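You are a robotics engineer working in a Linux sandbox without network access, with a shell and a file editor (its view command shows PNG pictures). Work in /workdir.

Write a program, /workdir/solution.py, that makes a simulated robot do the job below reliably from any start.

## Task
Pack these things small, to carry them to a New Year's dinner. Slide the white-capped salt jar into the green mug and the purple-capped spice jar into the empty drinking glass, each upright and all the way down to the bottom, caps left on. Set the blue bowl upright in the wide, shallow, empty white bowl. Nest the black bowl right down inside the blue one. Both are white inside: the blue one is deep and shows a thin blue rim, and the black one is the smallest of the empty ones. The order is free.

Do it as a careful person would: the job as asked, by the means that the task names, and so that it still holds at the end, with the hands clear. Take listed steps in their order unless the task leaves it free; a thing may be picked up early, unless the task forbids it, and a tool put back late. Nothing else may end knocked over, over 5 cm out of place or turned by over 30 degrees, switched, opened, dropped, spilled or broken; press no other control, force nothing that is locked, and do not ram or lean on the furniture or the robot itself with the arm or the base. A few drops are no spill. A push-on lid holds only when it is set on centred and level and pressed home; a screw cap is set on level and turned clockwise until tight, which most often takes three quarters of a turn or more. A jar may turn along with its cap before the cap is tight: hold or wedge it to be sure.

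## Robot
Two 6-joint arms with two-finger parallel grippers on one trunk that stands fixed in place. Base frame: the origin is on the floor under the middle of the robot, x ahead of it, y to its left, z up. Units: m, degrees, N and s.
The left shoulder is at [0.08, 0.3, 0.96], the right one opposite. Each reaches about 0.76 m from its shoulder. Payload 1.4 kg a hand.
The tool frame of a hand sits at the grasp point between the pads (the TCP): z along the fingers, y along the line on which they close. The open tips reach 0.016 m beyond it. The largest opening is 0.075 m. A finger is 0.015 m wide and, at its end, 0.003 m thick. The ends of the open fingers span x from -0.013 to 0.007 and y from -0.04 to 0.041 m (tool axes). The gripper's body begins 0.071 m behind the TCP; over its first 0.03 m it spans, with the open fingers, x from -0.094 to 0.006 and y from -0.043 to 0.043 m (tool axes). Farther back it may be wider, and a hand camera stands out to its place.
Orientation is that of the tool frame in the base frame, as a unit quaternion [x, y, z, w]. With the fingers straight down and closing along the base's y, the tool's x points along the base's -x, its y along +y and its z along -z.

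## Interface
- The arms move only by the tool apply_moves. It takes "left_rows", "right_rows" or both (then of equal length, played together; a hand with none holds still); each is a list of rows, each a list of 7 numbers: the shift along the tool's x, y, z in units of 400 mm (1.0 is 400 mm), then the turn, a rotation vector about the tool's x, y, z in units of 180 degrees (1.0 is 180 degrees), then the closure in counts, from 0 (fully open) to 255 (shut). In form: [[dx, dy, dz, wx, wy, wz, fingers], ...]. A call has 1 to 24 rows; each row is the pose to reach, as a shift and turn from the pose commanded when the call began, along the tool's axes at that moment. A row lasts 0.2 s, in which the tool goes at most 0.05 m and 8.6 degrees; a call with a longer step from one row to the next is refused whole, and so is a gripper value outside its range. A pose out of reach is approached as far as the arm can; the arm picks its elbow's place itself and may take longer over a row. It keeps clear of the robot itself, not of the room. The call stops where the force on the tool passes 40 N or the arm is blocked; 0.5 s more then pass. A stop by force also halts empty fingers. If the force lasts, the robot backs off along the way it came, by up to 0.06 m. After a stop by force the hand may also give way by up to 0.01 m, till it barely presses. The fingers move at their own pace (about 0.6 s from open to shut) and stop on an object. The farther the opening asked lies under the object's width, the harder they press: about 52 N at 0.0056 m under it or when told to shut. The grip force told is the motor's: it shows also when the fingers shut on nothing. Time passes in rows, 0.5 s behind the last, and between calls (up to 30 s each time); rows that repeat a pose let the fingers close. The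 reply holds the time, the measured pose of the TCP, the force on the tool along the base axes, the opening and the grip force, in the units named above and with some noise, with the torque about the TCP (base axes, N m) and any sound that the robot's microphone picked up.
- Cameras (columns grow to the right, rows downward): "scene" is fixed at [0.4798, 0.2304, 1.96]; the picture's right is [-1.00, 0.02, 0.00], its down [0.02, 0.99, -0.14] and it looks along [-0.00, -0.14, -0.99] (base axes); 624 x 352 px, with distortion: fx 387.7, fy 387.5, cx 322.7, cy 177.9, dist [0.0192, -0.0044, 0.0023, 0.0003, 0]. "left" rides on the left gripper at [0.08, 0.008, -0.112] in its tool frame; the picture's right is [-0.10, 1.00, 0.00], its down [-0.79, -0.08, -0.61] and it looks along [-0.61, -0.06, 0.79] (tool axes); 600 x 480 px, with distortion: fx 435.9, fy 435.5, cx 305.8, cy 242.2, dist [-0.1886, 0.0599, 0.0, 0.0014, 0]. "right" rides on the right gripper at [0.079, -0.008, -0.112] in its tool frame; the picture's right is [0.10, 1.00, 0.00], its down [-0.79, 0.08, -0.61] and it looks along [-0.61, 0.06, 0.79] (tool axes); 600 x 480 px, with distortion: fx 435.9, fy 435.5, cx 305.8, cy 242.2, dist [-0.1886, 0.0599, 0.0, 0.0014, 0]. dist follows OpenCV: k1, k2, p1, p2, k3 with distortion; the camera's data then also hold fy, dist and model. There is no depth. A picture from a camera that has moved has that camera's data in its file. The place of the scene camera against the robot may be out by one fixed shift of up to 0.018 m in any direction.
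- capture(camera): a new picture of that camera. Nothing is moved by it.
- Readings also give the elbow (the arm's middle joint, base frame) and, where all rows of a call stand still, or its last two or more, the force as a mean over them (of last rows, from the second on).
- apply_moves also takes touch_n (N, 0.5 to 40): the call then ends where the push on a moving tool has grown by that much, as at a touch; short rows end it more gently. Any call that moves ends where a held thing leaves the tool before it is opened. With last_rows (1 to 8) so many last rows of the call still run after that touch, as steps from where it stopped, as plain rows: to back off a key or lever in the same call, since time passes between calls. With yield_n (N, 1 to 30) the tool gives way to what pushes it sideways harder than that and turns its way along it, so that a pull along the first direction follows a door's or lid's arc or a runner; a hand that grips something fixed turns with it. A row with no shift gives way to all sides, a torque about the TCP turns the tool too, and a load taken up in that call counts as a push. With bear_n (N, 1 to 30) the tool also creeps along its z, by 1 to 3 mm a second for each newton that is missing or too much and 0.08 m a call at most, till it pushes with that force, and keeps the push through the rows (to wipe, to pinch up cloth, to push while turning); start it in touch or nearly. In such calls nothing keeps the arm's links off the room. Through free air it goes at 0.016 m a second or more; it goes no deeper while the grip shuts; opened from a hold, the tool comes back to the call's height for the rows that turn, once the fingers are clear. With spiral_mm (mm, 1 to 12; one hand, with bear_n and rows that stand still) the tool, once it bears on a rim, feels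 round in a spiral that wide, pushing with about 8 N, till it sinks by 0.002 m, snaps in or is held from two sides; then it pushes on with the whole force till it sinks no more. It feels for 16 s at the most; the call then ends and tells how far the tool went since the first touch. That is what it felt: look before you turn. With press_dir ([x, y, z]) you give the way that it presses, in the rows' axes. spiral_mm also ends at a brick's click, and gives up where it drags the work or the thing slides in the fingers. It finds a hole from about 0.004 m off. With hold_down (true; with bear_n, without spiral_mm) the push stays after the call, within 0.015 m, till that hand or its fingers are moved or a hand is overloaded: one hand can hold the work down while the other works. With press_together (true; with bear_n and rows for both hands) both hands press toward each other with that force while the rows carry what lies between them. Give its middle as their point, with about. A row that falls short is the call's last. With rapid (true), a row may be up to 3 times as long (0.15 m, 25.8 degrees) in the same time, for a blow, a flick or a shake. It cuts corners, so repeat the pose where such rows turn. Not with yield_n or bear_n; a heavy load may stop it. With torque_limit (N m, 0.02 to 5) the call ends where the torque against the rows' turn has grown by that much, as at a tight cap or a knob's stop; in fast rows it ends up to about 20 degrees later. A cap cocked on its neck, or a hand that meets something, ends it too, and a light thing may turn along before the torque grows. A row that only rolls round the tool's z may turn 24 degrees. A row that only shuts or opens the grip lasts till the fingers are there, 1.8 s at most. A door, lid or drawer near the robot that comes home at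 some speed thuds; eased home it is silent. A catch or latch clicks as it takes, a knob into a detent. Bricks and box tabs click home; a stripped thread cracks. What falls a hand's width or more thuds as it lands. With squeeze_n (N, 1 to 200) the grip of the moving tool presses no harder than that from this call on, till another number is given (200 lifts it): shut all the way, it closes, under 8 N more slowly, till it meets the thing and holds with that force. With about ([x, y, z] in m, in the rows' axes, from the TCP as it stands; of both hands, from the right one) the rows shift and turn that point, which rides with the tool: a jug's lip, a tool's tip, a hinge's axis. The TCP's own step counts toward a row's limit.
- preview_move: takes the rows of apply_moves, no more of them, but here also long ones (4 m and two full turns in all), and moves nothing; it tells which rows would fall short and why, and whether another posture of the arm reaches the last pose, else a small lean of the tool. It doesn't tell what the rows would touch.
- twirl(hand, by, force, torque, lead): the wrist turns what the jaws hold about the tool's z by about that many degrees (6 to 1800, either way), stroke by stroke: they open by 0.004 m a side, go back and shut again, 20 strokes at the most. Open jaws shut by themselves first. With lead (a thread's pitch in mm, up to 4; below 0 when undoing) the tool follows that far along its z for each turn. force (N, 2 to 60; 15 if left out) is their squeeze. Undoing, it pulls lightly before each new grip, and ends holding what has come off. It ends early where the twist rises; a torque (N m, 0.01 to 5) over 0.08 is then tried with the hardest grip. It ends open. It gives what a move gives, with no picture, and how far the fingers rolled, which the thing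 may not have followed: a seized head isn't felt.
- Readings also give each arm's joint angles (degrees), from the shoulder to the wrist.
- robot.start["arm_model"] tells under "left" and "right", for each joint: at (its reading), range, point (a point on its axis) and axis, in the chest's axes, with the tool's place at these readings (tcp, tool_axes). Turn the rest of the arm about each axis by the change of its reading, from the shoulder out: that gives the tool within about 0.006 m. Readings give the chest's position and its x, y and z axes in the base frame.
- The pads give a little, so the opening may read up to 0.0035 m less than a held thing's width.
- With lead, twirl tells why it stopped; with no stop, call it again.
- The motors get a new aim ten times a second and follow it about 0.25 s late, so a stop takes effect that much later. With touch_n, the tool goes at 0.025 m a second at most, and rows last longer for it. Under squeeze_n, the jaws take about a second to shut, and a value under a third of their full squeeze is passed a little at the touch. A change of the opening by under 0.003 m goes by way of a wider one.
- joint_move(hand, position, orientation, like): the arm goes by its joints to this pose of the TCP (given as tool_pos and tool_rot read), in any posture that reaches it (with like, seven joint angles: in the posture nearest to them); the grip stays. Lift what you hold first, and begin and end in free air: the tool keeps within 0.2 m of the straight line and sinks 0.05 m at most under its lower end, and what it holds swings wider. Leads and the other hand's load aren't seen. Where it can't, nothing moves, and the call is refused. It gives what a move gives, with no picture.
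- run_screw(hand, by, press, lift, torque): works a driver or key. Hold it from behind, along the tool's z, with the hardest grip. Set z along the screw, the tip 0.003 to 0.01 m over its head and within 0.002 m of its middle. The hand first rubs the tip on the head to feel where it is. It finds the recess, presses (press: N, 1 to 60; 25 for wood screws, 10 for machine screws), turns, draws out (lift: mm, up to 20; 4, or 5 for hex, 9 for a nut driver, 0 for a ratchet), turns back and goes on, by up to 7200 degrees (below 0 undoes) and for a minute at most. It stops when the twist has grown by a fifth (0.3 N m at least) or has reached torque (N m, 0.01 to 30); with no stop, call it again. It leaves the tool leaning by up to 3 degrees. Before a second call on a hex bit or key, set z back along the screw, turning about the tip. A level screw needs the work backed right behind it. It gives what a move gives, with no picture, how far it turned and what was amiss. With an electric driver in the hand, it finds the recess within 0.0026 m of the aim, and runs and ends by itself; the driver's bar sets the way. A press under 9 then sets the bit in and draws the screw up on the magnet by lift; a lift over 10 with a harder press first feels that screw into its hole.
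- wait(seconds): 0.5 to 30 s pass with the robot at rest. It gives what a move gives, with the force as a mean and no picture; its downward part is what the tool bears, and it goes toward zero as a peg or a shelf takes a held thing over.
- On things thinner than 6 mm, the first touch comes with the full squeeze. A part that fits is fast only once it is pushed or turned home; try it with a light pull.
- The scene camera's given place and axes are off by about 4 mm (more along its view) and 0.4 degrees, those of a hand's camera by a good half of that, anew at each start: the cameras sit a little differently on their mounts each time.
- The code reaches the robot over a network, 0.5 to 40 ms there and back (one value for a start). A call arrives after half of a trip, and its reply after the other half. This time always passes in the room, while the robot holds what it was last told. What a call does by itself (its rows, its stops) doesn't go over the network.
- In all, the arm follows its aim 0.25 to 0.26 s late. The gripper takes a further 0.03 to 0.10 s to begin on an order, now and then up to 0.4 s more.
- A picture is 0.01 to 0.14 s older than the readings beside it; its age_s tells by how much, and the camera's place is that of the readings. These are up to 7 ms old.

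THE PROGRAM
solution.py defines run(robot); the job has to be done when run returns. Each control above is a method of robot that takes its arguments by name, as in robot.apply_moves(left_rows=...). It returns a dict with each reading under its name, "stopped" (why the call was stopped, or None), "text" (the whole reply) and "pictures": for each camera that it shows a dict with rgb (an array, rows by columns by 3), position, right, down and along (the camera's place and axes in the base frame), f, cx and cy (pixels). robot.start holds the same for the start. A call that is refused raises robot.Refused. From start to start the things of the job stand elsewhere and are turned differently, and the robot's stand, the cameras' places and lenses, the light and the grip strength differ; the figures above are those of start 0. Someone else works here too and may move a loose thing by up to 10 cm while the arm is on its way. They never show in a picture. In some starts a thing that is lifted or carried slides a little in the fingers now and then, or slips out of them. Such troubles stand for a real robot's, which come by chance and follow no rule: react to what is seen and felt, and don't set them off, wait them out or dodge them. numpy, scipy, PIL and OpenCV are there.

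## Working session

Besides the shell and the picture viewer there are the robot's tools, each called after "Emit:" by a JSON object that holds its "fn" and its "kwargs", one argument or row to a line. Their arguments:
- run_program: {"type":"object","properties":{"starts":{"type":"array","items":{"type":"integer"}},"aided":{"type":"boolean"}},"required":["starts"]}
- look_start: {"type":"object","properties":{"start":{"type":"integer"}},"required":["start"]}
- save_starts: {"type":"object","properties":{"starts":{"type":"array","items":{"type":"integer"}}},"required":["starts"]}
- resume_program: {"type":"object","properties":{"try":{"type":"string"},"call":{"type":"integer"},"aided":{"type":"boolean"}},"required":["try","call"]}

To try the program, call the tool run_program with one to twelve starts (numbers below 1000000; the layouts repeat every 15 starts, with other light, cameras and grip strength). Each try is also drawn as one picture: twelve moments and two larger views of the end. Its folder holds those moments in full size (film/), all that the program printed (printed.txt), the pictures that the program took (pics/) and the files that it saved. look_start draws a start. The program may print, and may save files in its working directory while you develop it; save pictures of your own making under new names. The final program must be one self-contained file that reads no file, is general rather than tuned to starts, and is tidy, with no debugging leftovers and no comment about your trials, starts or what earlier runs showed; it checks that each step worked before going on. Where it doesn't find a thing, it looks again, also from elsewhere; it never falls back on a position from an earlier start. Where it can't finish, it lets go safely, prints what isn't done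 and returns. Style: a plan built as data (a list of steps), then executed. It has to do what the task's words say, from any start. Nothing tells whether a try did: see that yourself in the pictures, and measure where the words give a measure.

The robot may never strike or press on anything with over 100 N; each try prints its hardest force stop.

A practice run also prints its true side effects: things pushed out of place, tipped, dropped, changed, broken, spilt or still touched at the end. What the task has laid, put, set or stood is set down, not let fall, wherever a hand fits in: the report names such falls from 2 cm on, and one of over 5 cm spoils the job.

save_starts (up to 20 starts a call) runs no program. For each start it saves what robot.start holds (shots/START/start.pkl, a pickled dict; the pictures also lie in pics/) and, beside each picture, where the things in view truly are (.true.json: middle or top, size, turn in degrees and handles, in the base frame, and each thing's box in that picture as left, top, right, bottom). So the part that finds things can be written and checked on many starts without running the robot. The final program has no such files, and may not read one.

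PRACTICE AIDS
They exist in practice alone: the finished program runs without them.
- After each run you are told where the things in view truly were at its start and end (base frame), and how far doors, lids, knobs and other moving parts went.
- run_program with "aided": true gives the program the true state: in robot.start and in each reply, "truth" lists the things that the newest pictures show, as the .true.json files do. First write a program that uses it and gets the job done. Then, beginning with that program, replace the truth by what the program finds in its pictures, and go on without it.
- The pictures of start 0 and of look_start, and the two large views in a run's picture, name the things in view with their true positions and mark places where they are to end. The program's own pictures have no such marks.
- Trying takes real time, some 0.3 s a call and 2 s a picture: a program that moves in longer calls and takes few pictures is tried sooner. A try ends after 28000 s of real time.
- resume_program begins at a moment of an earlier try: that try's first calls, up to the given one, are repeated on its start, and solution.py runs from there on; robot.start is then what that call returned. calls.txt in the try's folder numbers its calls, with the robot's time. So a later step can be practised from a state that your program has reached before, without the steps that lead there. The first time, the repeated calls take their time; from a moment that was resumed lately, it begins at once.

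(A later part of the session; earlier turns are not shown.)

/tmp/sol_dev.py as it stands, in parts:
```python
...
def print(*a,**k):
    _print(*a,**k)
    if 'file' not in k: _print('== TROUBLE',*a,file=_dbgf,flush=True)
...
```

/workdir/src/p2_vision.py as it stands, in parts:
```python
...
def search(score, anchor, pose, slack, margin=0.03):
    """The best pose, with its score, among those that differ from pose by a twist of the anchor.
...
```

View /tmp/m.png

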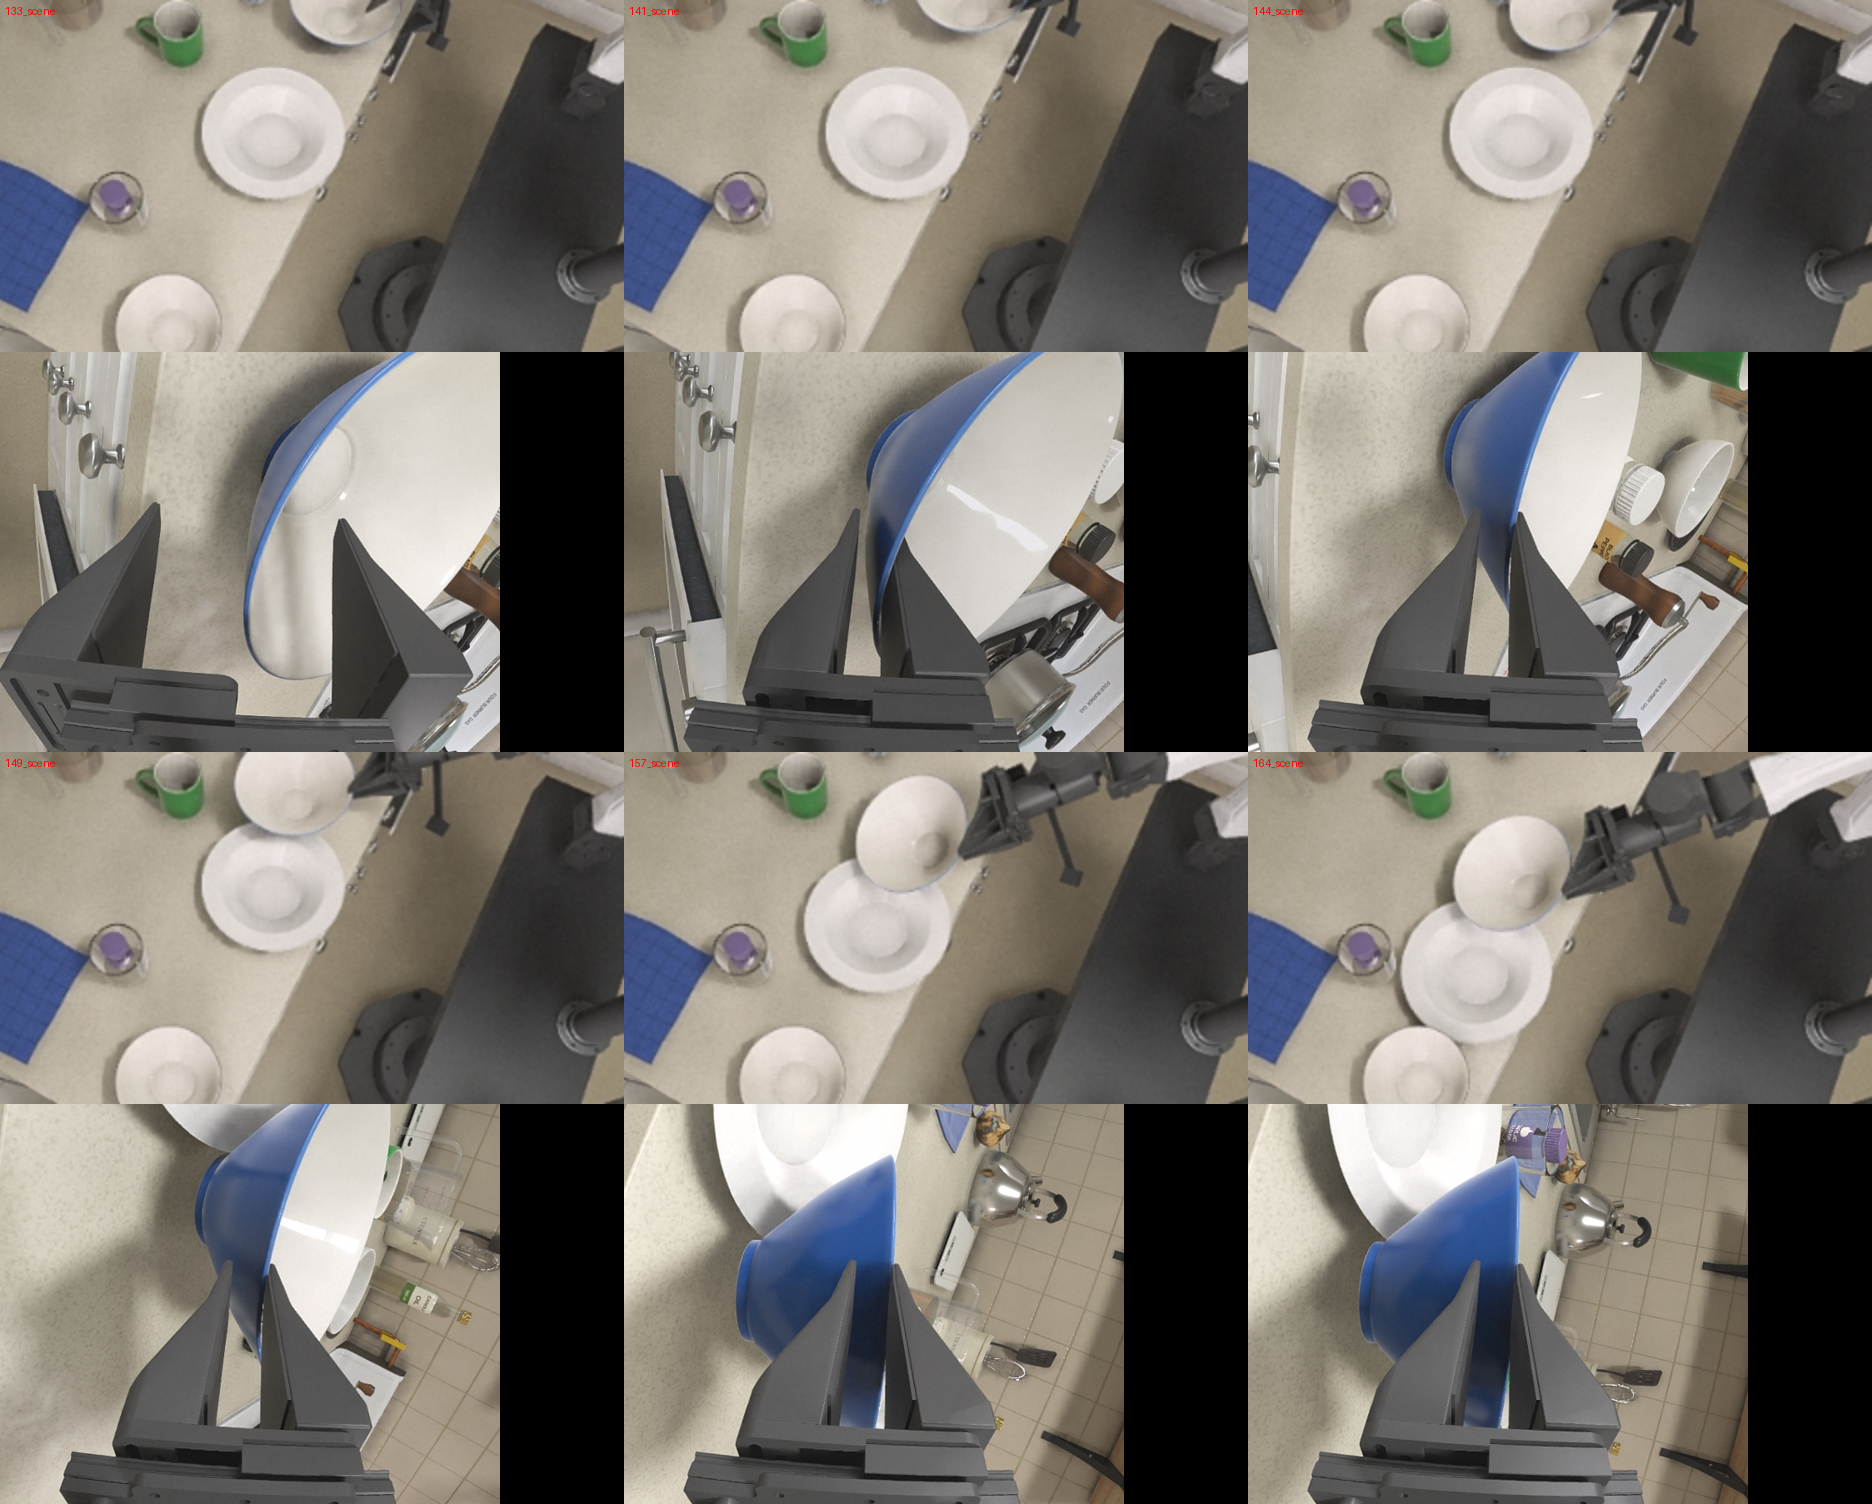

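```bash
cd /workdir; echo ----; cat dev/resume.py; cat dev/resume.json | cut -c1-600; echo ----; cat dev/build.py; echo ---; cat /tmp/t4.py
```

```text
----
# practice only: feeds the first calls of an earlier dev try from its log, then goes on live
import sys as _s; _s.path.insert(0,'/workdir/dev')
import replay as _rp, json as _js
_CFG=_js.load(open('/workdir/dev/resume.json'))
class _Resumed:
    def __init__(s,robot):
        s.live=robot; s.rep=_rp.Replay(_CFG['run'],_CFG['call']); s.start=s.rep.start; s.Refused=robot.Refused
    def __getattr__(s,name):
        return getattr(s.rep if s.rep.i<s.rep.upto else s.live,name)
_run0=run
def run(robot):
    TAP.r=_Resumed(TAP.r); TAP.start=TAP.r.start; TAP.see(TAP.start)
    if _CFG.get('fresh'):
        ready=get_ready
        def again(room):
            ready(room); TAP.r.rep.upto=0
            for h in room.hands:
                h.note(TAP.r.live.start); h.lead=h.sag=np.zeros(6); step_back(room,h)
            for a,b in _CFG.get('packed',[]): room.things[a].pose=Pose(floor_of(room.things[b]),np.eye(3))
            room.look()
        globals()['get_ready']=again
    _run0(robot)
{"run":"045_start208","call":60,"fresh":true,"packed":[["blue","white"],["black","blue"],["spice","glass"]]}
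----
import glob,sys
s=''.join(open(f).read() for f in sorted(glob.glob('/workdir/src/p*.py')))
for a in sys.argv[1:]:
    if a.endswith('.py'): s+='\n'+open('/workdir/dev/'+a).read()
if 'final' not in sys.argv: s+=open('/workdir/dev/harness.py').read().replace("exec(open('/workdir/dev/hooks.py').read())",open('/workdir/dev/hooks.py').read())
open('/workdir/solution.py','w').write(s); print(len(s.splitlines()),'lines')
---
exec(open('/workdir/dev/common.py').read())
S=pickle.load(open('/workdir/shots/225/start.pkl','rb'))
def load(n):
    p=json.load(open(f'/workdir/runs/050_start225/pics/{n}.json')); p['rgb']=cv2.imread(f'/workdir/runs/050_start225/pics/{n}.png')[...,::-1]; return p
P={}
class R:
    start=S
    def capture(s,camera): return {'pictures':{camera:P[camera]}}
room=Room(R()); L=room.hands[0]
for h in room.hands: h.reading=parking(h)
P['scene']=load('009_scene'); room.find_things(); T=room.things
for a,b in [('blue','white'),('black','blue'),('spice','glass')]: T[a].pose=Pose(floor_of(T[b]),np.eye(3))
P['scene']=load('268_scene'); room.look(); room.look(); room.unseen={'salt'}
keep={k:t.pose for k,t in T.items()}; print({k:(t.foot*1e3).round() for k,t in T.items()})
ims=[]
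for a,b in [('278_scene','279_left'),('283_scene','284_left'),('302_scene','303_left'),('307_scene','308_left'),('312_scene','313_left'),('316_scene','317_left'),('321_scene','322_left'),('324_scene','325_left'),('328_scene','329_left'),('349_scene','350_left')]:
    for k in T: T[k].pose=keep[k]
    L.reading=View(load(b)).pose.times(L.mount.inverse()); P['scene']=load(a); v=room.shoot().view
    s0={k:tuple(map(int,v.support(T[k]))) for k in('white','blue','black')}
    room.follow_thing(v,T['white']); m=np.linalg.norm(T['white'].foot-keep['white'].p)>.01; print(a,m,s0,((T['white'].foot-keep['white'].p)*1e3).round(),{k:tuple(map(int,v.support(T[k]))) for k in('white','blue','black')} if m else '')
    if m or a=='283_scene':
        c=((v.project(keep['white'].p)+.5)*4).astype(int); ims.append(cv2.getRectSubPix(np.ascontiguousarray(draw(v,T.values(),4)),(600,600),tuple(map(float,c))))
cv2.imwrite('/tmp/m.png',np.hstack(ims[:3]))
```

```bash
cd /workdir; cat src/p5_plan.py; grep -l -E "pried|swung|has slid" runs/*/printed.txt | while read f; do echo "$f: $(grep -E 'pried|swung|has slid|slipped|moved' $f | cut -c1-70 | tr '\n' ';' | cut -c1-300)"; done | tail -40
```

```text
# ---------------------------------------------------------------- planning

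def levelled(hand, path):
    """The path turned so that the held thing is upright, except near its ends."""
    axes = path.R @ hand.grip.R[:, 2]
    shares = np.linspace(0, 1, len(axes))[:, None]
    wanted = UP + (axes[0] - UP) * np.maximum(1 - 3 * shares, 0) + (axes[-1] - UP) * np.maximum(2 * shares - 1, 0)
    return Pose(path.p, turn_onto(axes, unit(wanted)) @ path.R)


def gaps_at(room, hand, poses):
    """The clearance of the hand, with what it holds, at each pose."""
    if not hand.held:
        return room.hand_clearance(hand, poses, hand.opening)
    absent = [hand.held.name]
    return np.minimum(room.hand_clearance(hand, poses, hand.opening, absent),
                      room.clearance(poses.times(hand.grip).to_base(hand.held.skin()), 0.0, absent))


def gaps_wanted(room, hand, path, gap):
    """The gap to keep at each pose of a path, which is less near ends that are in a narrow place."""
    first, last = gaps_at(room, hand, path.at([0, -1]))
    from_start, to_end = (np.linalg.norm(path.p - path.p[index], axis=1) for index in (0, -1))
    return np.minimum(gap, np.minimum(first + 0.2 * from_start, last + 0.2 * to_end) - 0.002)


def arched(room, hand, path, gap):
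    """The path raised as far as the gap demands, and drawn in where the arm wouldn't reach.

    A held thing is also brought down that far, so that it doesn't fall deep if it slips.
    """
    ends = hand.angles(path.at([0, -1]))
    bend = min(ends[:, 2].min() + hand.errors[2], np.radians(35))
    least = np.minimum(hand.chain.limits[:, 0] + 0.04, ends.min(0))
    most = np.maximum(hand.chain.limits[:, 1] - 0.04, ends.max(0))

    def at_heights(heights):
        poses = Pose(flat(path.p) + heights[..., None] * UP, path.R + 0 * heights[..., None, None])
        return hand.pose_at(np.clip(hand.angles(poses, bend), least, most))

    step, own = 0.008, path.p[:, 2]
    heights = (own[[0, -1]].min() + 0 * own if hand.held else own) + np.arange(0, 0.2, step)[:, None]
    tight = gaps_at(room, hand, at_heights(heights)) < gaps_wanted(room, hand, path, gap + 0.002)
    needed = np.where(tight, heights + step, heights[0]).max(0)
    needed[[0, -1]] = own[[0, -1]]
    apart = np.linalg.norm(flat(path.p[:, None] - path.p), axis=-1)
    poses = at_heights((needed - 1.5 * apart).max(1))
    return straight([path.at(0), *(poses.at(index) for index in range(len(own))), path.at(-1)])


def route(room, hand, goal, gap):
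    """A path to the goal within the arm's reach that keeps the gap, or nearly."""
    plain = hand.path_by_joints(goal)
    for base in [levelled(hand, plain), plain] if hand.held and not hand.dangles else [plain]:
        path = arched(room, hand, base, gap)
        lack = np.max(gaps_wanted(room, hand, path, gap) - gaps_at(room, hand, path))
        if hand.reaches(path) and lack < gap / 2:
            return path
    raise Trouble(f"the {hand.side} arm finds no clear way")


def viewpoint(room, hand, point, pitch, roll, swerve):
    """A pose from which the hand's camera sees the point past its fingers, or None."""
    sight = unit(np.array([-0.32, 0.0, 1.0]))
    for extra in np.radians([0, 5, 10, 15]):
        for distance in (0.33, 0.38, 0.29):
            R = tool_axes(hand.bearing(point) + swerve, pitch + extra, roll)
            pose = Pose(point - R @ (distance * sight + hand.mount.p), R)
            if hand.spare(pose) > 0.012 and room.hand_clearance(hand, pose, FULL_OPENING) > 0.04:
                return pose
    return None


# Leans lengthen the reach. They are given in degrees at the top and at the bottom of a way down,
# and with the distance by which the container is drawn along.
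JAR_LEANS = [(0, 0, 0), (4, 0, 0), (8, 0, 0), (12, 0, 0), (12, 2, 0), (14, 4, 0)]
DRAWING_LEAN = (32, 4, .036)
BOWL_LEANS = [(0, 0, 0), (10, 0, 0), (20, 0, 0), (30, 0, 0)]
# The merit of a way is the least of its spare reach and its clearance.
TIGHT = 0.003
ENOUGH = 0.008
PLENTY = 0.025
# A strain beyond this lessens the merit, since the arm may stall under it.
EASY_STRAIN = 0.06
# The pitch and the opening with which the fingers come to the white bowl's brim.
BRIM_PITCH = np.radians(78)
BRIM_OPENING = 0.03

# A way is a row of tool poses from above down to where a thing rests.
Way = namedtuple("Way", "merit poses")
# A move takes a thing by a hold, which is the tool's pose in the thing's axes, to a pose of rest.
Move = namedtuple("Move", "merit hand hold rest container")
NO_MOVE = Move(0.0, None, None, None, None)
merit_of = attrgetter("merit")


def wall_slope(bowl):
    """The angle from upright of the part of a bowl's wall that is gripped."""
    radii, heights = np.array(bowl.shape.outline).T
    depth = GRASPS[bowl.name].depth
    return np.arctan2(bowl.radius - np.interp(bowl.height - depth, heights, radii), depth)


def holds(thing):
    """All holds on a thing: a jar by its cap, or lying also by its body, at any pitch; a bowl by its rim."""
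    depth = GRASPS[thing.name].depth
    if thing.lies:
        R = tool_axes(0.0, np.radians(np.r_[-140:-39:10, 40:141:10]))
        return row_of([Pose(height * UP - R @ [0.001, 0, 0.009], R)
                       for height in (thing.height - 0.028, thing.height - 0.009, 0.012)])
    if thing.is_jar:
        R = tool_axes(0.0, np.radians(np.arange(36, 92, 3)))
        return Pose((thing.height - depth) * UP - R @ [0.007, 0, 0.008], R)
    slope = wall_slope(thing)
    slants = np.radians([0, 22, 45] * 2)
    R = tool_axes(0.0, slope, np.radians([90] * 3 + [-90] * 3)) @ turn(-slants[:, None] * [0, 1, 0])
    half_depths = (depth - 0.006 * np.sin(slants))[:, None] / 2
    mid_finger = np.radians(22.5)
    pads = [0.001, 0, 0.016] - half_depths / np.cos(slants - mid_finger)[:, None] * [
        np.sin(mid_finger), 0, np.cos(mid_finger)]
    on_wall = [0.002 - thing.radius, 0, thing.height] + half_depths * tool_axes(0.0, slope)[:, 2]
    return Pose(on_wall - (R @ pads[..., None])[..., 0], R)


def hang(thing, hold, container):
    """How far above a container's floor a jar still is when the fingers meet the rim."""
    if not (container and thing.is_jar):
        return 0.0
    points = hold.to_base(finger_points(2 * thing.radius, 1, 0.002))
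    over_rim = np.hypot(points[..., 0], points[..., 1]) > container.radius - 0.006
    below = container.height - container.shape.floor - points[..., 2]
    return np.max(below * over_rim)


def picking_opening(thing, container):
    return GRASPS[thing.name].narrow if container or thing.lies else FULL_OPENING


def room_for_hand(room, hand, poses, thing, container, picking):
    """The hand's clearance at each of some poses on its way down to a thing at rest."""
    if not picking:
        touched = [container.name, "handle", "white"] if container else []
        return room.hand_clearance(hand, poses, GRASPS[thing.name].release, [thing.name], touched)
    opening = picking_opening(thing, container)
    gaps = room.hand_clearance(hand, poses, opening, touched=[thing.name, container and container.name])
    if container:
        fingers = np.vstack([both_fingers(share * opening, 0.01) for share in (0.5, 1)])
        gaps = np.minimum(gaps, container.distance(poses.to_base(fingers), hollow=True).min(-1))
    return gaps


def way_down(room, hand, hold, thing, container=None, picking=False, staying=False):
    """The best way for a hand to come down, with this hold, to a thing at rest.

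    When staying, it is the way that turns the hand least.
    """
    depth = container.height - container.shape.floor if container else 0.0
    low = 0.0 if picking else hang(thing, hold, container)
    rises = np.linspace(max(depth + 0.025, 0.05 if thing.is_jar else 0.065), low, 4)
    drawing = bool(container and container.is_too_far and not picking)
    leans = np.array(JAR_LEANS + [DRAWING_LEAN] * drawing if thing.is_jar else BOWL_LEANS) * [DEGREE, DEGREE, 1]
    lean = np.linspace(leans[:, 0], leans[:, 1], len(rises), axis=-1)
    bearing = hand.bearing(thing.foot)
    tipping = turn(-lean.reshape(-1, 1) * level(bearing + np.pi / 2)).reshape(*lean.shape, 3, 3)
    pivots = np.maximum(depth - rises, 0)[:, None] / 2 * UP
    outward = UP if thing.lies else thing.axis
    feet = thing.foot + rises[:, None] * outward + pivots - (tipping @ pivots[..., None])[..., 0]
    feet -= np.outer(leans[:, 2], [0, 0, 0.5, 1])[..., None] * level(bearing)
    swerves = np.radians(np.arange(-180, 180, 7.5))
    if staying:
        present = hand.pose.R @ hold.R.T
        ahead = turn_onto(present[:, 2], thing.axis) @ present
    elif thing.lies:
        ahead = tool_axes(heading_of(thing.axis), np.pi / 2, np.pi * (hold.R[0, 2] < 0))
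    else:
        ahead = turn_onto(UP, thing.axis) @ turn((bearing - heading_of(hold.R[:, 2])) * UP)
    poses = Pose(feet, tipping @ (turn(swerves[:, None] * thing.axis) @ ahead)[:, None, None]).times(hold)
    poses = Pose(poses.p.reshape(-1, len(rises), 3), poses.R.reshape(-1, len(rises), 3, 3))
    cost = ((0.04 if staying else 0.001) * np.abs(swerves)[:, None] + leans @ [0.012, 0.04, 0]).ravel() + 0.03 * low
    merit = np.minimum(hand.spare(poses).min(1), PLENTY)
    usable = merit > 0
    if usable.any():
        gaps = room_for_hand(room, hand, poses.at(usable), thing, container, picking)
        merit[usable] = np.minimum(merit[usable], gaps.min(1))
    best = np.argmax(np.where(merit < ENOUGH, 4 * merit - 0.03, merit) - cost)
    overstrain = max(hand.strain(poses.at(best), thing, hold) - EASY_STRAIN, 0)
    return Way(min(merit[best], max(merit[best] - cost[best] - overstrain, ENOUGH)), poses.at(best))


def moves(room, thing, rests, container=None):
    """For each of some poses of rest, given as things, the best move that brings the thing there."""
    every = holds(thing)
    grips = [(hand, every.at(index)) for hand in room.hands for index in range(len(every.p))]
    picks = [way_down(room, *grip, thing, room.container_of(thing), picking=True).merit for grip in grips]
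    for rest in rests:
        options = [(0.0, NO_MOVE)]
        for grip, pick_merit in zip(grips, picks):
            if pick_merit > 0:
                merits = pick_merit, way_down(room, *grip, rest, container).merit
                options.append((min(merits) + 0.05 * sum(merits), Move(min(merits), *grip, rest, container)))
        yield max(options, key=itemgetter(0))[1]


def packing_move(room, thing, container):
    """The best move that brings a thing straight into its container."""
    with room.supposing([thing]):
        return next(moves(room, thing, [Thing.standing(thing.name, floor_of(container))], container))


def righting_move(room, jar):
    """The move that stands a lying jar up, or else lays it where that is easier."""
    spots = room.free_spots(jar)
    upright = [Thing.standing(jar.name, spot) for spot in spots]
    move = max(moves(room, jar, upright), key=merit_of, default=NO_MOVE)
    if move.merit < ENOUGH:
        lying = [Thing.lying(jar.name, spot, heading) for spot in spots for heading in np.radians([110, 180, 250])]
        move = max([move, *moves(room, jar, filter(room.is_free, lying))], key=merit_of)
    return move


def next_move(room, thing, container):
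    """The move that brings a thing into its container, or else to a spot from which one does."""
    if thing.lies:
        return righting_move(room, thing)
    move = packing_move(room, thing, container)
    if move.merit < ENOUGH + 0.002:
        for first in moves(room, thing, [Thing.standing(thing.name, spot) for spot in room.free_spots(thing)]):
            if first.merit > move.merit:
                relay = first._replace(merit=min(first.merit, packing_move(room, first.rest, container).merit))
                move = max(move, relay, key=lambda option: option.merit + 0.003 * bool(option.container))
    return move


def backed_off(tool):
    return tool.shifted(-0.025 * tool.R[:, 2])


def foot_edge(bowl):
    """The lowest point of a tilted bowl's foot."""
    return bowl.foot + bowl.shape.outline[0][0] * turn_onto(UP, bowl.axis) @ unit(flat(bowl.axis))


def righted(bowl):
    """A tilted bowl as it would stand on the counter after rolling back over its foot's edge."""
    foot = foot_edge(bowl) - bowl.shape.outline[0][0] * unit(flat(bowl.axis))
    return Thing.standing(bowl.name, flat(foot) + COUNTER * UP)


def rolling_way(room, hand, spot, swerve, shares):
    """The way by which a dangling bowl comes down on its foot's edge and rolls upright on a spot.

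    It rolls from one share of its tilt to another. The last pose has the fingers drawn off it.
    """
    bowl = hand.held
    edge, foot = foot_edge(bowl), righted(bowl).foot
    rolls = turn(np.linspace(*shares, 6)[:, None] * bowl.tilt * unit(np.cross(bowl.axis, UP)))
    arc = hand.pose.turned_about(edge, rolls).shifted((COUNTER - edge[2]) * UP - foot)
    heading = turn((hand.bearing(spot) + swerve - heading_of(hand.pose.R[:, 2])) * UP)
    poses = Pose(spot, heading).times(row_of([arc.at(0).shifted(0.02 * UP), arc, backed_off(arc.at(-1))]))
    gap = min(gaps_at(room, hand, poses.at(0)), room.hand_clearance(hand, poses, hand.opening, [bowl.name]).min())
    return Way(min(hand.spare(poses).min(), gap), poses)


def best_roll(room, hand):
    """The poses of a rolling way that the hand can get to, and its spot."""
    bowl, options = hand.held, []
    for spot, swerve, *shares in product(room.free_spots(bowl), np.radians([0, 25, -25]), (0, 0.3), (1, 0.8, 0.6)):
        way = rolling_way(room, hand, spot, swerve, shares)
        cost = np.linalg.norm(spot - bowl.foot) + 0.1 * abs(swerve) + shares[0] - shares[1]
        options += [(min(way.merit, ENOUGH) - 0.01 * cost, way.poses, spot)] * bool(way.merit > TIGHT)
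    for _, poses, spot in sorted(options, key=itemgetter(0), reverse=True)[:8]:
        with suppress(Trouble):
            route(room, hand, poses.at(0), 0.015)
            return poses, spot
    raise Trouble(f"there is no place for the {bowl.shape.label}")


def tipping_way(room, hand, bowl, axes):
    """The way by which shut fingers with these axes hook a bowl on its side by the rim's top and draw it back."""
    ahead, above = unit(flat(bowl.axis)), 0.04 * UP
    hook = bowl.top - bowl.radius * turn_onto(UP, bowl.axis) @ ahead - 0.017 * UP - 0.016 * axes[:, 2]
    before, behind = hook + 0.04 * ahead, hook - 0.045 * ahead
    poses = Pose(np.array([before + above, before, behind, behind + above]), np.array([axes] * 4))
    gaps = np.r_[room.hand_clearance(hand, poses.at(slice(2)), 0.0),
                 room.hand_clearance(hand, poses, 0.0, touched=[bowl.name])]
    return Way(min(hand.spare(poses).min(), gaps.min()), poses)


def helpful_tip(room, bowl):
    """The hand and the tool axes that tip a bowl on its side back onto its foot, or None."""
    if bowl.is_jar or not np.radians(35) < bowl.tilt < np.radians(70):
        return None
    upright = righted(bowl)
    if upright.foot[0] < room.edge + 0.04 or not room.is_free(upright, 0.0, ["white"]):
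        return None
    options = []
    for hand, pitch in product(room.hands, np.radians(np.arange(10, 61, 10))):
        axes = tool_axes(hand.bearing(bowl.top), pitch)
        options.append((min(tipping_way(room, hand, bowl, axes).merit, 0.015) - 0.002 * pitch, (hand, axes)))
    merit, grip = max(options, key=itemgetter(0))
    return grip if merit > TIGHT else None


def pulling_way(room, hand, bowl, axes):
    """The way by which fingers with these axes come to the white bowl's brim, draw it back and leave it."""
    inward, before, above = unit(flat(axes[:, 2])), -0.045 * axes[:, 2], 0.07 * UP
    brim = bowl.top - (bowl.radius - 0.008) * inward - 0.002 * UP
    drawn = brim - room.leeway * inward
    places = [brim + before + above, brim + before, brim, drawn, drawn + before, drawn + before + above]
    poses = Pose(np.array(places), np.array([axes] * len(places)))
    gaps = room.hand_clearance(hand, poses, BRIM_OPENING, touched=[bowl.name])
    return Way(min(hand.spare(poses).min(), gaps.min()), poses)


def helpful_pull(room, thing, container):
    """The hand and the tool axes that give a thing a way by pulling the empty white bowl aside, or None."""
    bowl = room.things.get("white")
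    if room.leeway < ENOUGH or bowl not in room.seen_things() or room.contents(bowl):
        return None
    options = []
    for hand, share in product(room.hands, (1.0, 0.5)):
        heading = share * hand.bearing(bowl.foot)
        axes = tool_axes(heading, BRIM_PITCH, hand.outward * np.pi / 2)
        ease = pulling_way(room, hand, bowl, axes).merit
        moved = Thing.standing(bowl.name, bowl.foot - room.leeway * level(heading))
        if ease > ENOUGH and room.is_free(moved) and moved.foot[0] > room.edge + 0.075:
            with room.supposing([moved]):
                options.append((next_move(room, thing, container).merit + 0.03 * ease, (hand, axes)))
    merit, grip = max(options, key=itemgetter(0), default=(0, None))
    return grip if merit > TIGHT + 0.001 else None
runs/035_start176/printed.txt: the spice jar has slid in the fingers;the blue bowl has slid in the fingers;left arm: the salt jar has slipped out;
runs/035_start48/printed.txt: the spice jar has slid in the fingers;the blue bowl has slid in the fingers;the black bowl has slid in the fingers;
runs/035_start59/printed.txt: the spice jar has slid in the fingers;the blue bowl has slid in the fingers;the black bowl has slid in the fingers;the salt jar has slid in the fingers;
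runs/036_start196/printed.txt: the blue bowl has slid in the fingers;
runs/040_start198/printed.txt: the blue bowl has swung down in the fingers;right arm: the salt jar has slipped out;
runs/041_start198/printed.txt: the blue bowl has swung down in the fingers;right arm: the salt jar has slipped out;
runs/043_start18/printed.txt: the blue bowl has swung down in the fingers;right arm: the salt jar has slipped out;
runs/044_start208/printed.txt: the blue bowl has swung down in the fingers;the green mug has moved;
runs/044_start210/printed.txt: left arm: the spice jar has slipped out;the blue bowl has swung down in the fingers;right arm: the blue bowl has slipped out;
runs/048_start219/printed.txt: the blue bowl has slid in the fingers;
runs/052_start229/printed.txt: the blue bowl has pried the fingers apart;the white bowl has moved;the blue bowl has swung down in the fingers;
```

```bash
cd /workdir; ls -d runs/04[5-9]* runs/05* | tr '\n' ' '; echo; ls runs/*/debug.txt | tail -22 | tr '\n' ' '; echo; cat dev/hooks.py | cut -c1-260; sed -n 1,60p dev/replay.py | cut -c1-200
```

```text
runs/045_start206 runs/045_start208 runs/045_start210 runs/046_start208 runs/047_start208 runs/048_start214 runs/048_start215 runs/048_start216 runs/048_start217 runs/048_start218 runs/048_start219 runs/048_start220 runs/048_start221 runs/049_start215 runs/050_start222 runs/050_start223 runs/050_start224 runs/050_start225 runs/050_start226 runs/050_start227 runs/050_start228 runs/052_start229 runs/052_start230 runs/052_start231 runs/052_start232 runs/052_start233 runs/052_start234 runs/052_start235 runs/052_start236 
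runs/034_start186/debug.txt runs/035_start176/debug.txt runs/035_start48/debug.txt runs/035_start59/debug.txt runs/037_start190/debug.txt runs/039_start198/debug.txt runs/039_start200/debug.txt runs/039_start201/debug.txt runs/040_start198/debug.txt runs/041_start198/debug.txt runs/042_start200/debug.txt runs/043_start15/debug.txt runs/043_start18/debug.txt runs/043_start19/debug.txt runs/043_start21/debug.txt runs/043_start22/debug.txt runs/045_start206/debug.txt runs/045_start208/debug.txt runs/045_start210/debug.txt runs/046_start208/debug.txt runs/047_start208/debug.txt runs/049_start215/debug.txt 
def _true():
    T=TAP.truth; o={}
    for n,k in(('noodle bowl','blue'),('pasta bowl','white'),('cereal bowl','black'),('tumbler','glass'),('coarse salt jar','salt'),('garlic powder jar','spice'),('mug','mug')):
        if n in T:
            c=np.array(T[n]['centre'],float)
            if k=='mug': c-=0.018*level(np.radians(T[n]['yaw']))
            o[k]=(c,T[n]['tilt'])
    return o
_MID=dict(blue=.0425,white=.0225,black=.034,glass=.046,salt=.04,spice=.043,mug=.0475)
def report(room,tag,names=None):
    T=_true()
    dbg(tag,' '.join(f"{k}{((t.foot+_MID[k]*t.axis-T[k][0])*1e3).round(1)}" + (f"tilt{np.degrees(t.tilt):.1f}/{T[k][1]}" if T[k][1] or t.tilt>0.01 else '') for k,t in room.things.items() if k in T and (not names or k in names)))
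def wrap(owner,name,after=None,before=None):
    f=owner[name] if isinstance(owner,dict) else getattr(owner,name)
    def g(*a,**k):
        if before: before(*a,**k)
        r=f(*a,**k)
        if after: after(r,*a,**k)
        return r
    if isinstance(owner,dict): owner[name]=g
    else: setattr(owner,name,g)
def _cal(r,room,shots):
    report(room,'calibrated')
    for h in room.hands: dbg(h.side,'joints',np.degrees(h.errors[:6]),'base',h.errors[6:9]*1e3,'tip',h.errors[9:12]*1e3,np.degrees(h.errors[12:]),'mount',h.mount.p*1e3)
    for v,h,rd in shots:
        tw=(h.real(rd).times(h.mount) if h else room.scene_pose).twist_to(v.pose)
        dbg(' ',h.side[0] if h else 's',tw[:3]*1e3,np.degrees(tw[3:]),' '.join(f'{k[:3]}{s.found}/{s.shown}' for k,t in room.things.items() for s in [v.support(t)] if s.shown))
wrap(Room,'calibrate',_cal)
wrap(Room,'find_things',lambda r,room:(report(room,'found'),dbg('missing',room.unseen,'edge',room.edge)))
def _before_look(room,hand=None,*a):
    room._p0=hand.pose if hand else None; room._g0=hand.grip if hand and hand.held else None
def _sup(room): return ' || '.join(' '.join(f'{k[:3]}{s.found}/{s.shown}' for k,t in room.things.items() for s in [v.support(t)] if s.shown>9) for v in room.views)
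def _draw(room,tag=''):
    for h,v in enumerate(room.views):
        im=v.rgb.copy(); im[v.free==0]=im[v.free==0]*0.7+[50,0,0]; sc=1 if h else 2
        im=cv2.resize(im.clip(0,255).astype(np.uint8),None,fx=sc,fy=sc,interpolation=cv2.INTER_CUBIC)
        for t in room.things.values():
            for e in t.samples(v):
                px,n=v.edge_pixels(e); of,f=v.edge_offsets(e.cue,px,n,3); f&=np.abs(of)<1.3
                for p,ok in zip(px[v.shows(px)],f[v.shows(px)]): cv2.circle(im,tuple(((p+.5)*sc-.5).round().astype(int).tolist()),1,(0,255,0) if ok else (255,0,0),-1)
        if not h:
            c=((v.project(np.mean([t.foot for t in room.things.values()],0))+.5)*sc).astype(int); im=cv2.getRectSubPix(im,(600,480),tuple(map(float,c)))
        cv2.imwrite(f"look{len(TAP.log):03d}{'h' if h else 's'}{tag}.jpg",im[...,::-1],[1,80])
_CUR=[]
def _look(r,room,hand=None,*a):
    o=''
    if hand:
        tw=room._p0.twist_to(hand.pose); o+=f' hand {(tw[:3]*1e3).round(1)}'
        if room._g0: tw=room._g0.twist_to(hand.grip); o+=f' grip {(tw[:3]*1e3).round(1)} {np.degrees(tw[3:]).round(1)} {getattr(room,"_sc","")}'
    report(room,f'LOOK {r or ""} {"UNSEEN "+str(room.unseen) if room.unseen else ""}{o}',_CUR+list(r)); dbg('      ',_sup(room)); _draw(room)
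    TAP.states.append(dict(call=len(TAP.log),side=hand and hand.side,scene=tuple(room.scene_pose),edge=room.edge,things={k:tuple(t.pose) for k,t in room.things.items()},truth=_true(),raw=dict(TAP.truth),unseen=set(room.unseen),handle=room.handle and tuple(room
        hands={h.side:dict(errors=h.errors.copy(),mount=tuple(h.mount),reading=tuple(h.reading),opening=h.opening,held=h.held and h.held.name,grip=h.grip and tuple(h.grip)) for h in room.hands}))
wrap(Room,'look',_look,_before_look)
def _grip(r,room,hand):
    sc=partial(hand.imprint.likeness,room.views[-1]) if hand.held.is_jar else edge_score(room.views,hand.held); room._sc=f'score {sc(row_of([hand.held.pose]),0.001)[0]:.2f}'
wrap(Room,'find_grip',_grip)
def _miss(h,goal): tw=h.pose.twist_to(goal); return f'{(tw[:3]*1e3).round(1)} {np.degrees(tw[3:]).round(1)} sag {np.degrees(h.sag).round(1)}'
wrap(Hand,'settle',lambda r,h,goal,*a:dbg('    settled',_miss(h,goal)))
wrap(Hand,'through',lambda r,h,*p,**k:dbg('       miss',_miss(h,p[-1])))
wrap(Hand,'set_down',lambda r,h,goal:dbg('    SET DOWN',_miss(h,goal),'foot',(h.held.foot*1e3).round(1),'tilt',np.degrees(h.held.tilt).round(1),'true',_true().get(h.held.name)))
wrap(globals(),'next_move',lambda m,room,t,c:(_CUR.__setitem__(slice(None),[t.name,c.name]),dbg('MOVE',t.name,m.hand and (m.hand.side,'merit',round(m.merit*1e3),'pitch',round(float(np.degrees(np.arctan2(m.hold.R[0,2],-m.hold.R[2,2])))),m.container and m.contai
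for _n in('pick','place','let_go','put_aside','give_up','pull','seek','roll_down','tip_back'): wrap(globals(),_n,before=lambda *a,_n=_n,**k:dbg('==',_n,a[1] if _n=='seek' else ''))
_print=print
def print(*a,**k):
    _print(*a,**k)
    if 'file' not in k: _print('== TROUBLE',*a,file=_dbgf,flush=True)
def _again(r,room,name,views,near):
    t=room.things.get(name); report(room,'EXAMINED',[name]); keep=room.views; room.views=views; _draw(room,'f'); room.views=keep
    dbg('   foot',name,'UNSEEN' if name in room.unseen else '',t and ((t.foot*1e3).round(1),'tilt',round(float(np.degrees(t.tilt)),1),'in',getattr(room.container_of(t),'name',None),[f'{s.found}/{s.shown}' for v in views for s in [v.support(t)]]))
wrap(Room,'find_again',_again)
def _route(p,room,hand,goal,gap):
    if hand.held: T=p.times(hand.grip); dbg('    route foot z',((T.p[::max(len(T.p)//8,1),2]-COUNTER)*1e3).round(),'tilt',np.degrees(np.arccos(T.R[::max(len(T.p)//8,1),2,2].clip(-1,1))).round())
wrap(globals(),'route',_route)
# ---- practice only: lets a carried thing go on purpose, to exercise the recovery
DROPS=globals().get('DROPS',{})
_follow=Hand.follow
def _follow_drop(hand,path,speed,unloading=False):
    want=DROPS.get(hand.held.name) if hand.held and speed==CARRYING_SPEED else None
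    if want is not None:
        high=np.flatnonzero(path.times(hand.grip).p[:,2]-COUNTER>want[0]); high=high[high>3]
        if len(high):
            k=high[min(int(want[1]*len(high)),len(high)-1)]; del DROPS[hand.held.name]
            _follow(hand,path.at(slice(k+1)),speed); v=unit(path.p[k]-path.p[k-2])*0.02@hand.pose.R
            dbg('== DROP',hand.held.name,'at',(hand.held.foot*1e3).round()); hand.closure=255*(1-(hand.opening+0.012)/FULL_OPENING)
            hand.play([np.r_[v*i,0,0,0] for i in(.4,1.2,1.8)]); hand.set_opening(0.0); hand.set_opening(0.0)
            raise Trouble('test drop')
    _follow(hand,path,speed,unloading)
Hand.follow=_follow_drop
"""Loads a try's log with its pictures put back in."""
import pickle,glob,cv2,os
def load(run):
    D=pickle.load(open(f'/workdir/runs/{run}/log.pkl','rb')); F={c:sorted(glob.glob(f'/workdir/runs/{run}/pics/*_{c}.png'))[1:] for c in('scene','left','right')}
    for n,kw,d in D['log']:
        for c,p in (d.get('pictures') or {}).items(): p['file']=F[c].pop(0) if F[c] else None
    return D
def pic(D,call):
    (c,p),=D['log'][call-1][2]['pictures'].items(); p=dict(p); p['rgb']=cv2.imread(p['file'])[...,::-1]; return c,p
if __name__=='__main__':
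    import sys; D=load(sys.argv[1]); print(' '.join(pic(D,int(c))[1]['file'] for c in sys.argv[2:]))
class End(BaseException): pass
class Replay:
    class Refused(Exception): pass
    def __init__(s,run,upto=10**9): s.D=load(run); s.start=s.D['start']; s.i=0; s.upto=min(upto,len(s.D['log']))
    def next(s,name):
        if s.i>=s.upto: raise End()
        n,kw,d=s.D['log'][s.i]; s.i+=1
        if n!=name: print('replay differs at',s.i,n,name); raise End()
        if n=='capture': c,p=pic(s.D,s.i); d={**d,'pictures':{c:p}}
        return d
    def apply_moves(s,**k): return s.next('apply_moves')
    def capture(s,**k): return s.next('capture')
    def wait(s,**k): return s.next('wait')
def rerun(run,upto=10**9,src=None):
    """Runs a try's own program on its log; returns its globals and the Room."""
    os.makedirs('/tmp/rp',exist_ok=True); os.chdir('/tmp/rp'); G={}
    exec(compile(open(src or f'/workdir/runs/{run}/solution.py').read(),'sol','exec'),G); rooms=[]; init=G['Room'].__init__
    def grab(self,*a): rooms.append(self); init(self,*a)
    G['Room'].__init__=grab
    try: G['run'](Replay(run,upto))
    except End: pass
    return G,rooms[0]
```

```bash
cd /workdir; sed -n 1,40p dev/harness.py | cut -c1-220; python3 - <<'E'
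import pickle,re,glob
for run in ['045_start206','045_start208','045_start210','049_start215','039_start198']:
    txt=open(f'runs/{run}/debug.txt').read().splitlines()
    on=False; out=[]
    for l in txt:
        if 'MOVE' in l: on=('MOVE blue' in l or 'MOVE black' in l); 
        if on and 'MOVE' in l: out.append('\n '+l[:60])
        if on and ' grip ' in l and 'LOOK' in l:
            m=re.search(r'grip (\[.*?\]) (\[.*?\]) score (\S+)',l); out.append(f'\n    {m.group(2)} {m.group(3)}')
        if on:
            m=re.search(r' w ?([0-9.]+)',l)
            if m and 'LOOK' not in l: out.append(m.group(1))
    print(run,' '.join(out)[:1500])
E
```

```text
# ======================= dev harness (not part of the final program) =======================
import pickle as _pk, time as _tm, traceback as _tb, sys as _sys
_dbgf = open('debug.txt', 'w')
np.set_printoptions(linewidth=220, suppress=True, precision=2)
def dbg(*a): print(*a, file=_dbgf, flush=True)
class _Tap:
    def __init__(s, robot):
        s.r = robot; s.start = robot.start; s.Refused = robot.Refused; s.log = []; s.truth = {}; s.states = []
        s.see(robot.start)
    def see(s, d):
        for t in d.get('truth') or []: s.truth[t['name']] = t
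    def __getattr__(s, name):
        f = getattr(s.r, name)
        def call(**kw):
            d = f(**kw); s.log.append((name, kw, {**d, 'pictures': {k: {**p, 'rgb': None} for k, p in (d.get('pictures') or {}).items()}})); s.see(d)
            if name == 'apply_moves':
                a = 'left' if 'left_rows' in kw else 'right'; r = kw[a + '_rows']
                dbg(f"  #{len(s.log)} {a[0]} n{len(r)} t{d['clock']:.0f} d{np.array(r[-1][:3])*400} p{np.array(d[a+'_tool_pos'])*1e3} F{d[a+'_contact_force']} w{d[a+'_grip_width']*1e3:.1f} g{d[a+'_gripper_force']}",
                    {k: v for k, v in kw.items() if 'rows' not in k and k != 'press_dir'} or '', d['stopped'] or '', d.get('heard') or '')
            elif name != 'capture': dbg(f'  #{len(s.log)}', name, kw)
            return d
        return call
exec(open('/workdir/dev/hooks.py').read())
_run = run
def run(robot):
    global TAP
    TAP = _Tap(robot); t = _tm.process_time()
    try: _run(TAP)
    except Exception: dbg(_tb.format_exc()); print('CRASH', _tb.format_exc()[-400:])
    finally:
        dbg('cpu', _tm.process_time() - t)
        if type(robot).__name__ not in ('Fake', 'Replay'): _pk.dump({'start': robot.start, 'log': TAP.log}, open('log.pkl', 'wb')); _pk.dump(TAP.states, open('cases.pkl', 'wb'))
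045_start206 
 MOVE blue ('right', 'merit', 23, 'pitch', 31, 'white', array 75.0 75.0 75.0 75.0 75.0 75.0 12.3 11.9 11.9 11.9 11.9 
    [-3.2 -1.8  4.7] 0.68 11.9 11.9 11.9 11.9 
    [-0.  0.  0.] 0.64 11.9 11.9 11.9 11.9 11.9 
    [-0.5 -0.2  0.6] 0.62 11.9 11.9 
    [ 0.5 -0.4 -0. ] 0.62 11.9 
    [ 3.8 -1.9 -1.4] 0.42 11.9 
    [-4.7  2.4  1.8] 0.57 11.9 11.9 11.9 11.9 11.9 39.8 39.8 39.8 74.8 74.8 74.8 74.8 74.8 74.8 74.8 74.8 74.8 74.8 
 MOVE black ('left', 'merit', 25, 'pitch', 9, 'blue', array([ 74.8 74.8 74.8 74.8 74.8 74.8 74.8 4.4 4.0 4.0 4.0 
    [ 4.  -1.3 -4.4] 0.78 4.0 4.0 4.0 4.0 4.0 
    [-0.  0. -0.] 0.72 4.0 4.0 4.0 4.0 4.0 
    [0. 0. 0.] 0.71 4.0 4.0 4.0 4.0 4.0 4.0 4.0 13.0 13.0 13.0 75.0 75.0 75.0 75.0 75.0 75.0 75.0 75.0 75.0
045_start208 
 MOVE blue ('right', 'merit', 25, 'pitch', 31, 'white', array 75.1 75.1 75.1 75.1 75.1 75.1 75.1 75.1 11.0 11.0 11.0 11.0 
    [6.  2.8 1.7] 0.63 11.0 11.0 11.0 11.0 
    [2.6 0.3 0. ] 0.58 11.0 11.0 11.0 11.0 
    [-0. -0.  0.] 0.58 11.0 11.0 11.0 11.0 11.0 39.7 40.0 40.0 74.8 74.8 74.8 74.8 74.5 74.5 74.5 74.5 74.5 
 MOVE black ('left', 'merit', 25, 'pitch', 9, 'blue', array([ 74.5 74.5 74.5 74.5 74.5 74.5 74.5 4.9 4.6 4.6 4.6 4.6 
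    [ 5.4 -0.2 -5.5] 0.64 4.6 4.6 4.6 4.6 4.6 
    [ 0.  0. -0.] 0.68 4.6 4.1 3.8 
    [ 0.9 -1.6 -1.6] 0.70 3.8 
    [-0.  0. -0.] 0.70 3.8 3.8 
    [-0.  0. -0.] 0.68 3.8 3.8 3.8 3.8 3.8 3.8 3.8 12.8 12.8 75.1 75.1 75.1 75.1 75.1 75.1 75.1 75.1 75.1
045_start210 
 MOVE blue ('right', 'merit', 25, 'pitch', 31, 'white', array 75.0 75.0 75.0 75.0 75.0 75.0 75.0 11.3 11.2 11.0 11.0 11.0 
    [4.1 2.3 1.4] 0.63 11.0 11.0 11.0 
    [-0. -0.  0.] 0.60 11.0 11.0 11.0 
    [ 0. -0. -0.] 0.63 11.0 11.0 11.0 11.0 11.0 40.0 40.0 40.0 75.0 75.0 75.0 75.0 75.0 75.0 75.0 75.0 75.0 
 MOVE black ('left', 'merit', 25, 'pitch', 9, 'blue', array([ 75.0 75.0 75.0 75.0 75.0 75.0 75.0 75.0 75.0 75.0 75.0 75.0 75.0 75.0 
 MOVE black ('left', 'merit', 25, 'pitch', 9, 'blue', array([ 75.0 75.0 75.0 75.0 75.0 75.0 3.2 3.1 3.1 3.1 
    [ 5.6 -0.5 -5.7] 0.74 3.1 3.1 3.1 3.1 3.1 3.1 
    [0.  0.3 0.1] 0.74 3.1 3.0 3.0 3.0 3.0 
    [ 0.7 -0.7 -1. ] 0.73 3.0 
    [-0. -0. -0.] 0.68 3.0 3.0 3.0 3.0 3.0 3.0 3.0 13.0 13.0 74.7 74.7 74.7 74.7 74.7 74.7 74.7 74.7 74.7
049_start215 
 MOVE blue ('left', 'merit', 24, 'pitch', 31, 'white', array( 74.5 74.5 74.5 74.5 74.5 74.5 74.5 10.7 10.7 10.7 10.7 10.7 
    [-8.1  1.4 -0.9] 0.54 10.7 10.7 10.7 10.7 
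    [-0.1  0.6 -0.5] 0.64 10.7 10.7 10.7 10.7 10.7 
    [ 0.3  0.6 -0.5] 0.64 10.7 10.7 10.7 10.7 10.7 10.7 39.8 39.8 74.7 74.7 74.7 74.7 74.7 74.7 74.7 74.7 74.7 
 MOVE black ('left', 'merit', 25, 'pitch', 9, 'blue', array([ 74.7 74.7 74.7 74.7 74.7 74.7 74.7 74.7 74.7 5.3 4.7 4.5 4.5 
    [-5.5 -1.1  5.8] 0.67 4.5 4.5 4.5 4.5 
    [-0.2 -0.   0.2] 0.70 4.5 4.5 4.5 4.5 4.5 4.5 
    [-0. -0.  0.] 0.60 4.5 4.5 4.5 4.7 4.7 4.7 4.7 12.7 12.7 12.7 74.7 74.7 74.7 74.7 74.7 74.7 74.7 74.7 74.7
039_start198 
 MOVE blue ('right', 'merit', 25, 'pitch', 31, 'white', array 75.1 75.1 75.1 75.1 75.1 75.1 10.8 10.8 10.8 10.8 
    [8.2 3.2 1.9] 0.71 14.6 
    [4.6 4.8 3.6] 0.19 14.6 
    [4.7 4.3 3. ] 0.21 14.6 
    [ 9.  -0.  -3.7] 0.20 14.6 
    [7.6 2.4 0.8] 0.31 14.6 14.6 14.6 14.6 
    [-2.8  4.3 11.6] 0.40 14.6 
    [-5.7  4.3 14.6] 0.40 14.9 14.9 
    [-17.5   7.5  30.4] 0.34 14.9 14.6 14.6 14.6 
    [-1.6 12.2  4.9] 0.11 14.6 14.9 14.6 14.9 14.6 14.6 14.6 
    [ 0.3 -6.2 -0.5] 0.11 14.6 14.6 14.6 
    [ 0.6 -7.1 -1.3] 0.11 11.3 11.3 11.3 
    [ 15.4 -33.8 -31. ] 0.53 11.6 11.6 11.6 
    [ 0.7  0.4 -0. ] 0.69 11.6 11.6 11.6 11.3 11.3 40.2 40.2 40.2 75.1 75.1 75.1 75.1 74.8 74.8 74.8 74.8 74.8 75.1 75.1 75.1 75.1 75.1 
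 MOVE blue ('right', 'merit', 25, 'pitch', 31, 'white', array 75.1 75.1 75.1 75.1 75.1 75.1 75.1 75.1 12.2 11.9 11.9 11.9 
    [ 2.  -1.4 -3.1] 0.77 11.9 
    [-5.1 -3.7  1.2] 0.42 11.9 11.9 
    [ 6.5  4.3 -1.9] 0.64 11.9 11.9 11.9 
    [ 2.   1.4 -0.5] 0.70 11.9 
    [ 0. -0.  0.] 0.65 11.9 11.9 11.9 11.9 11.9 11.9 39.7 39.7 74.8 74.8 74.8 74.8 74.8 74.8 74.8 74.8 74.8 
 MOVE black ('left', 'merit', 25, 'pitch', 9, 'blue', array([ 74.8 74.8 74.8 74.8 74.8 74.8 74.8 5.1 4.3 4.3 
    [-5.5 -0.8  5.8] 0.75 4.3 
    [ 0. -0. -0.] 0.72 4.3 
    [-0.  0.  0.] 0.71 4.3 3.5 3.5 3.5 3.5 3.5 3.5 13.2 13.5 13.5 74.5 74.5 74.5 74.5 74.5 74.5 74.5 74.5 74.5
```

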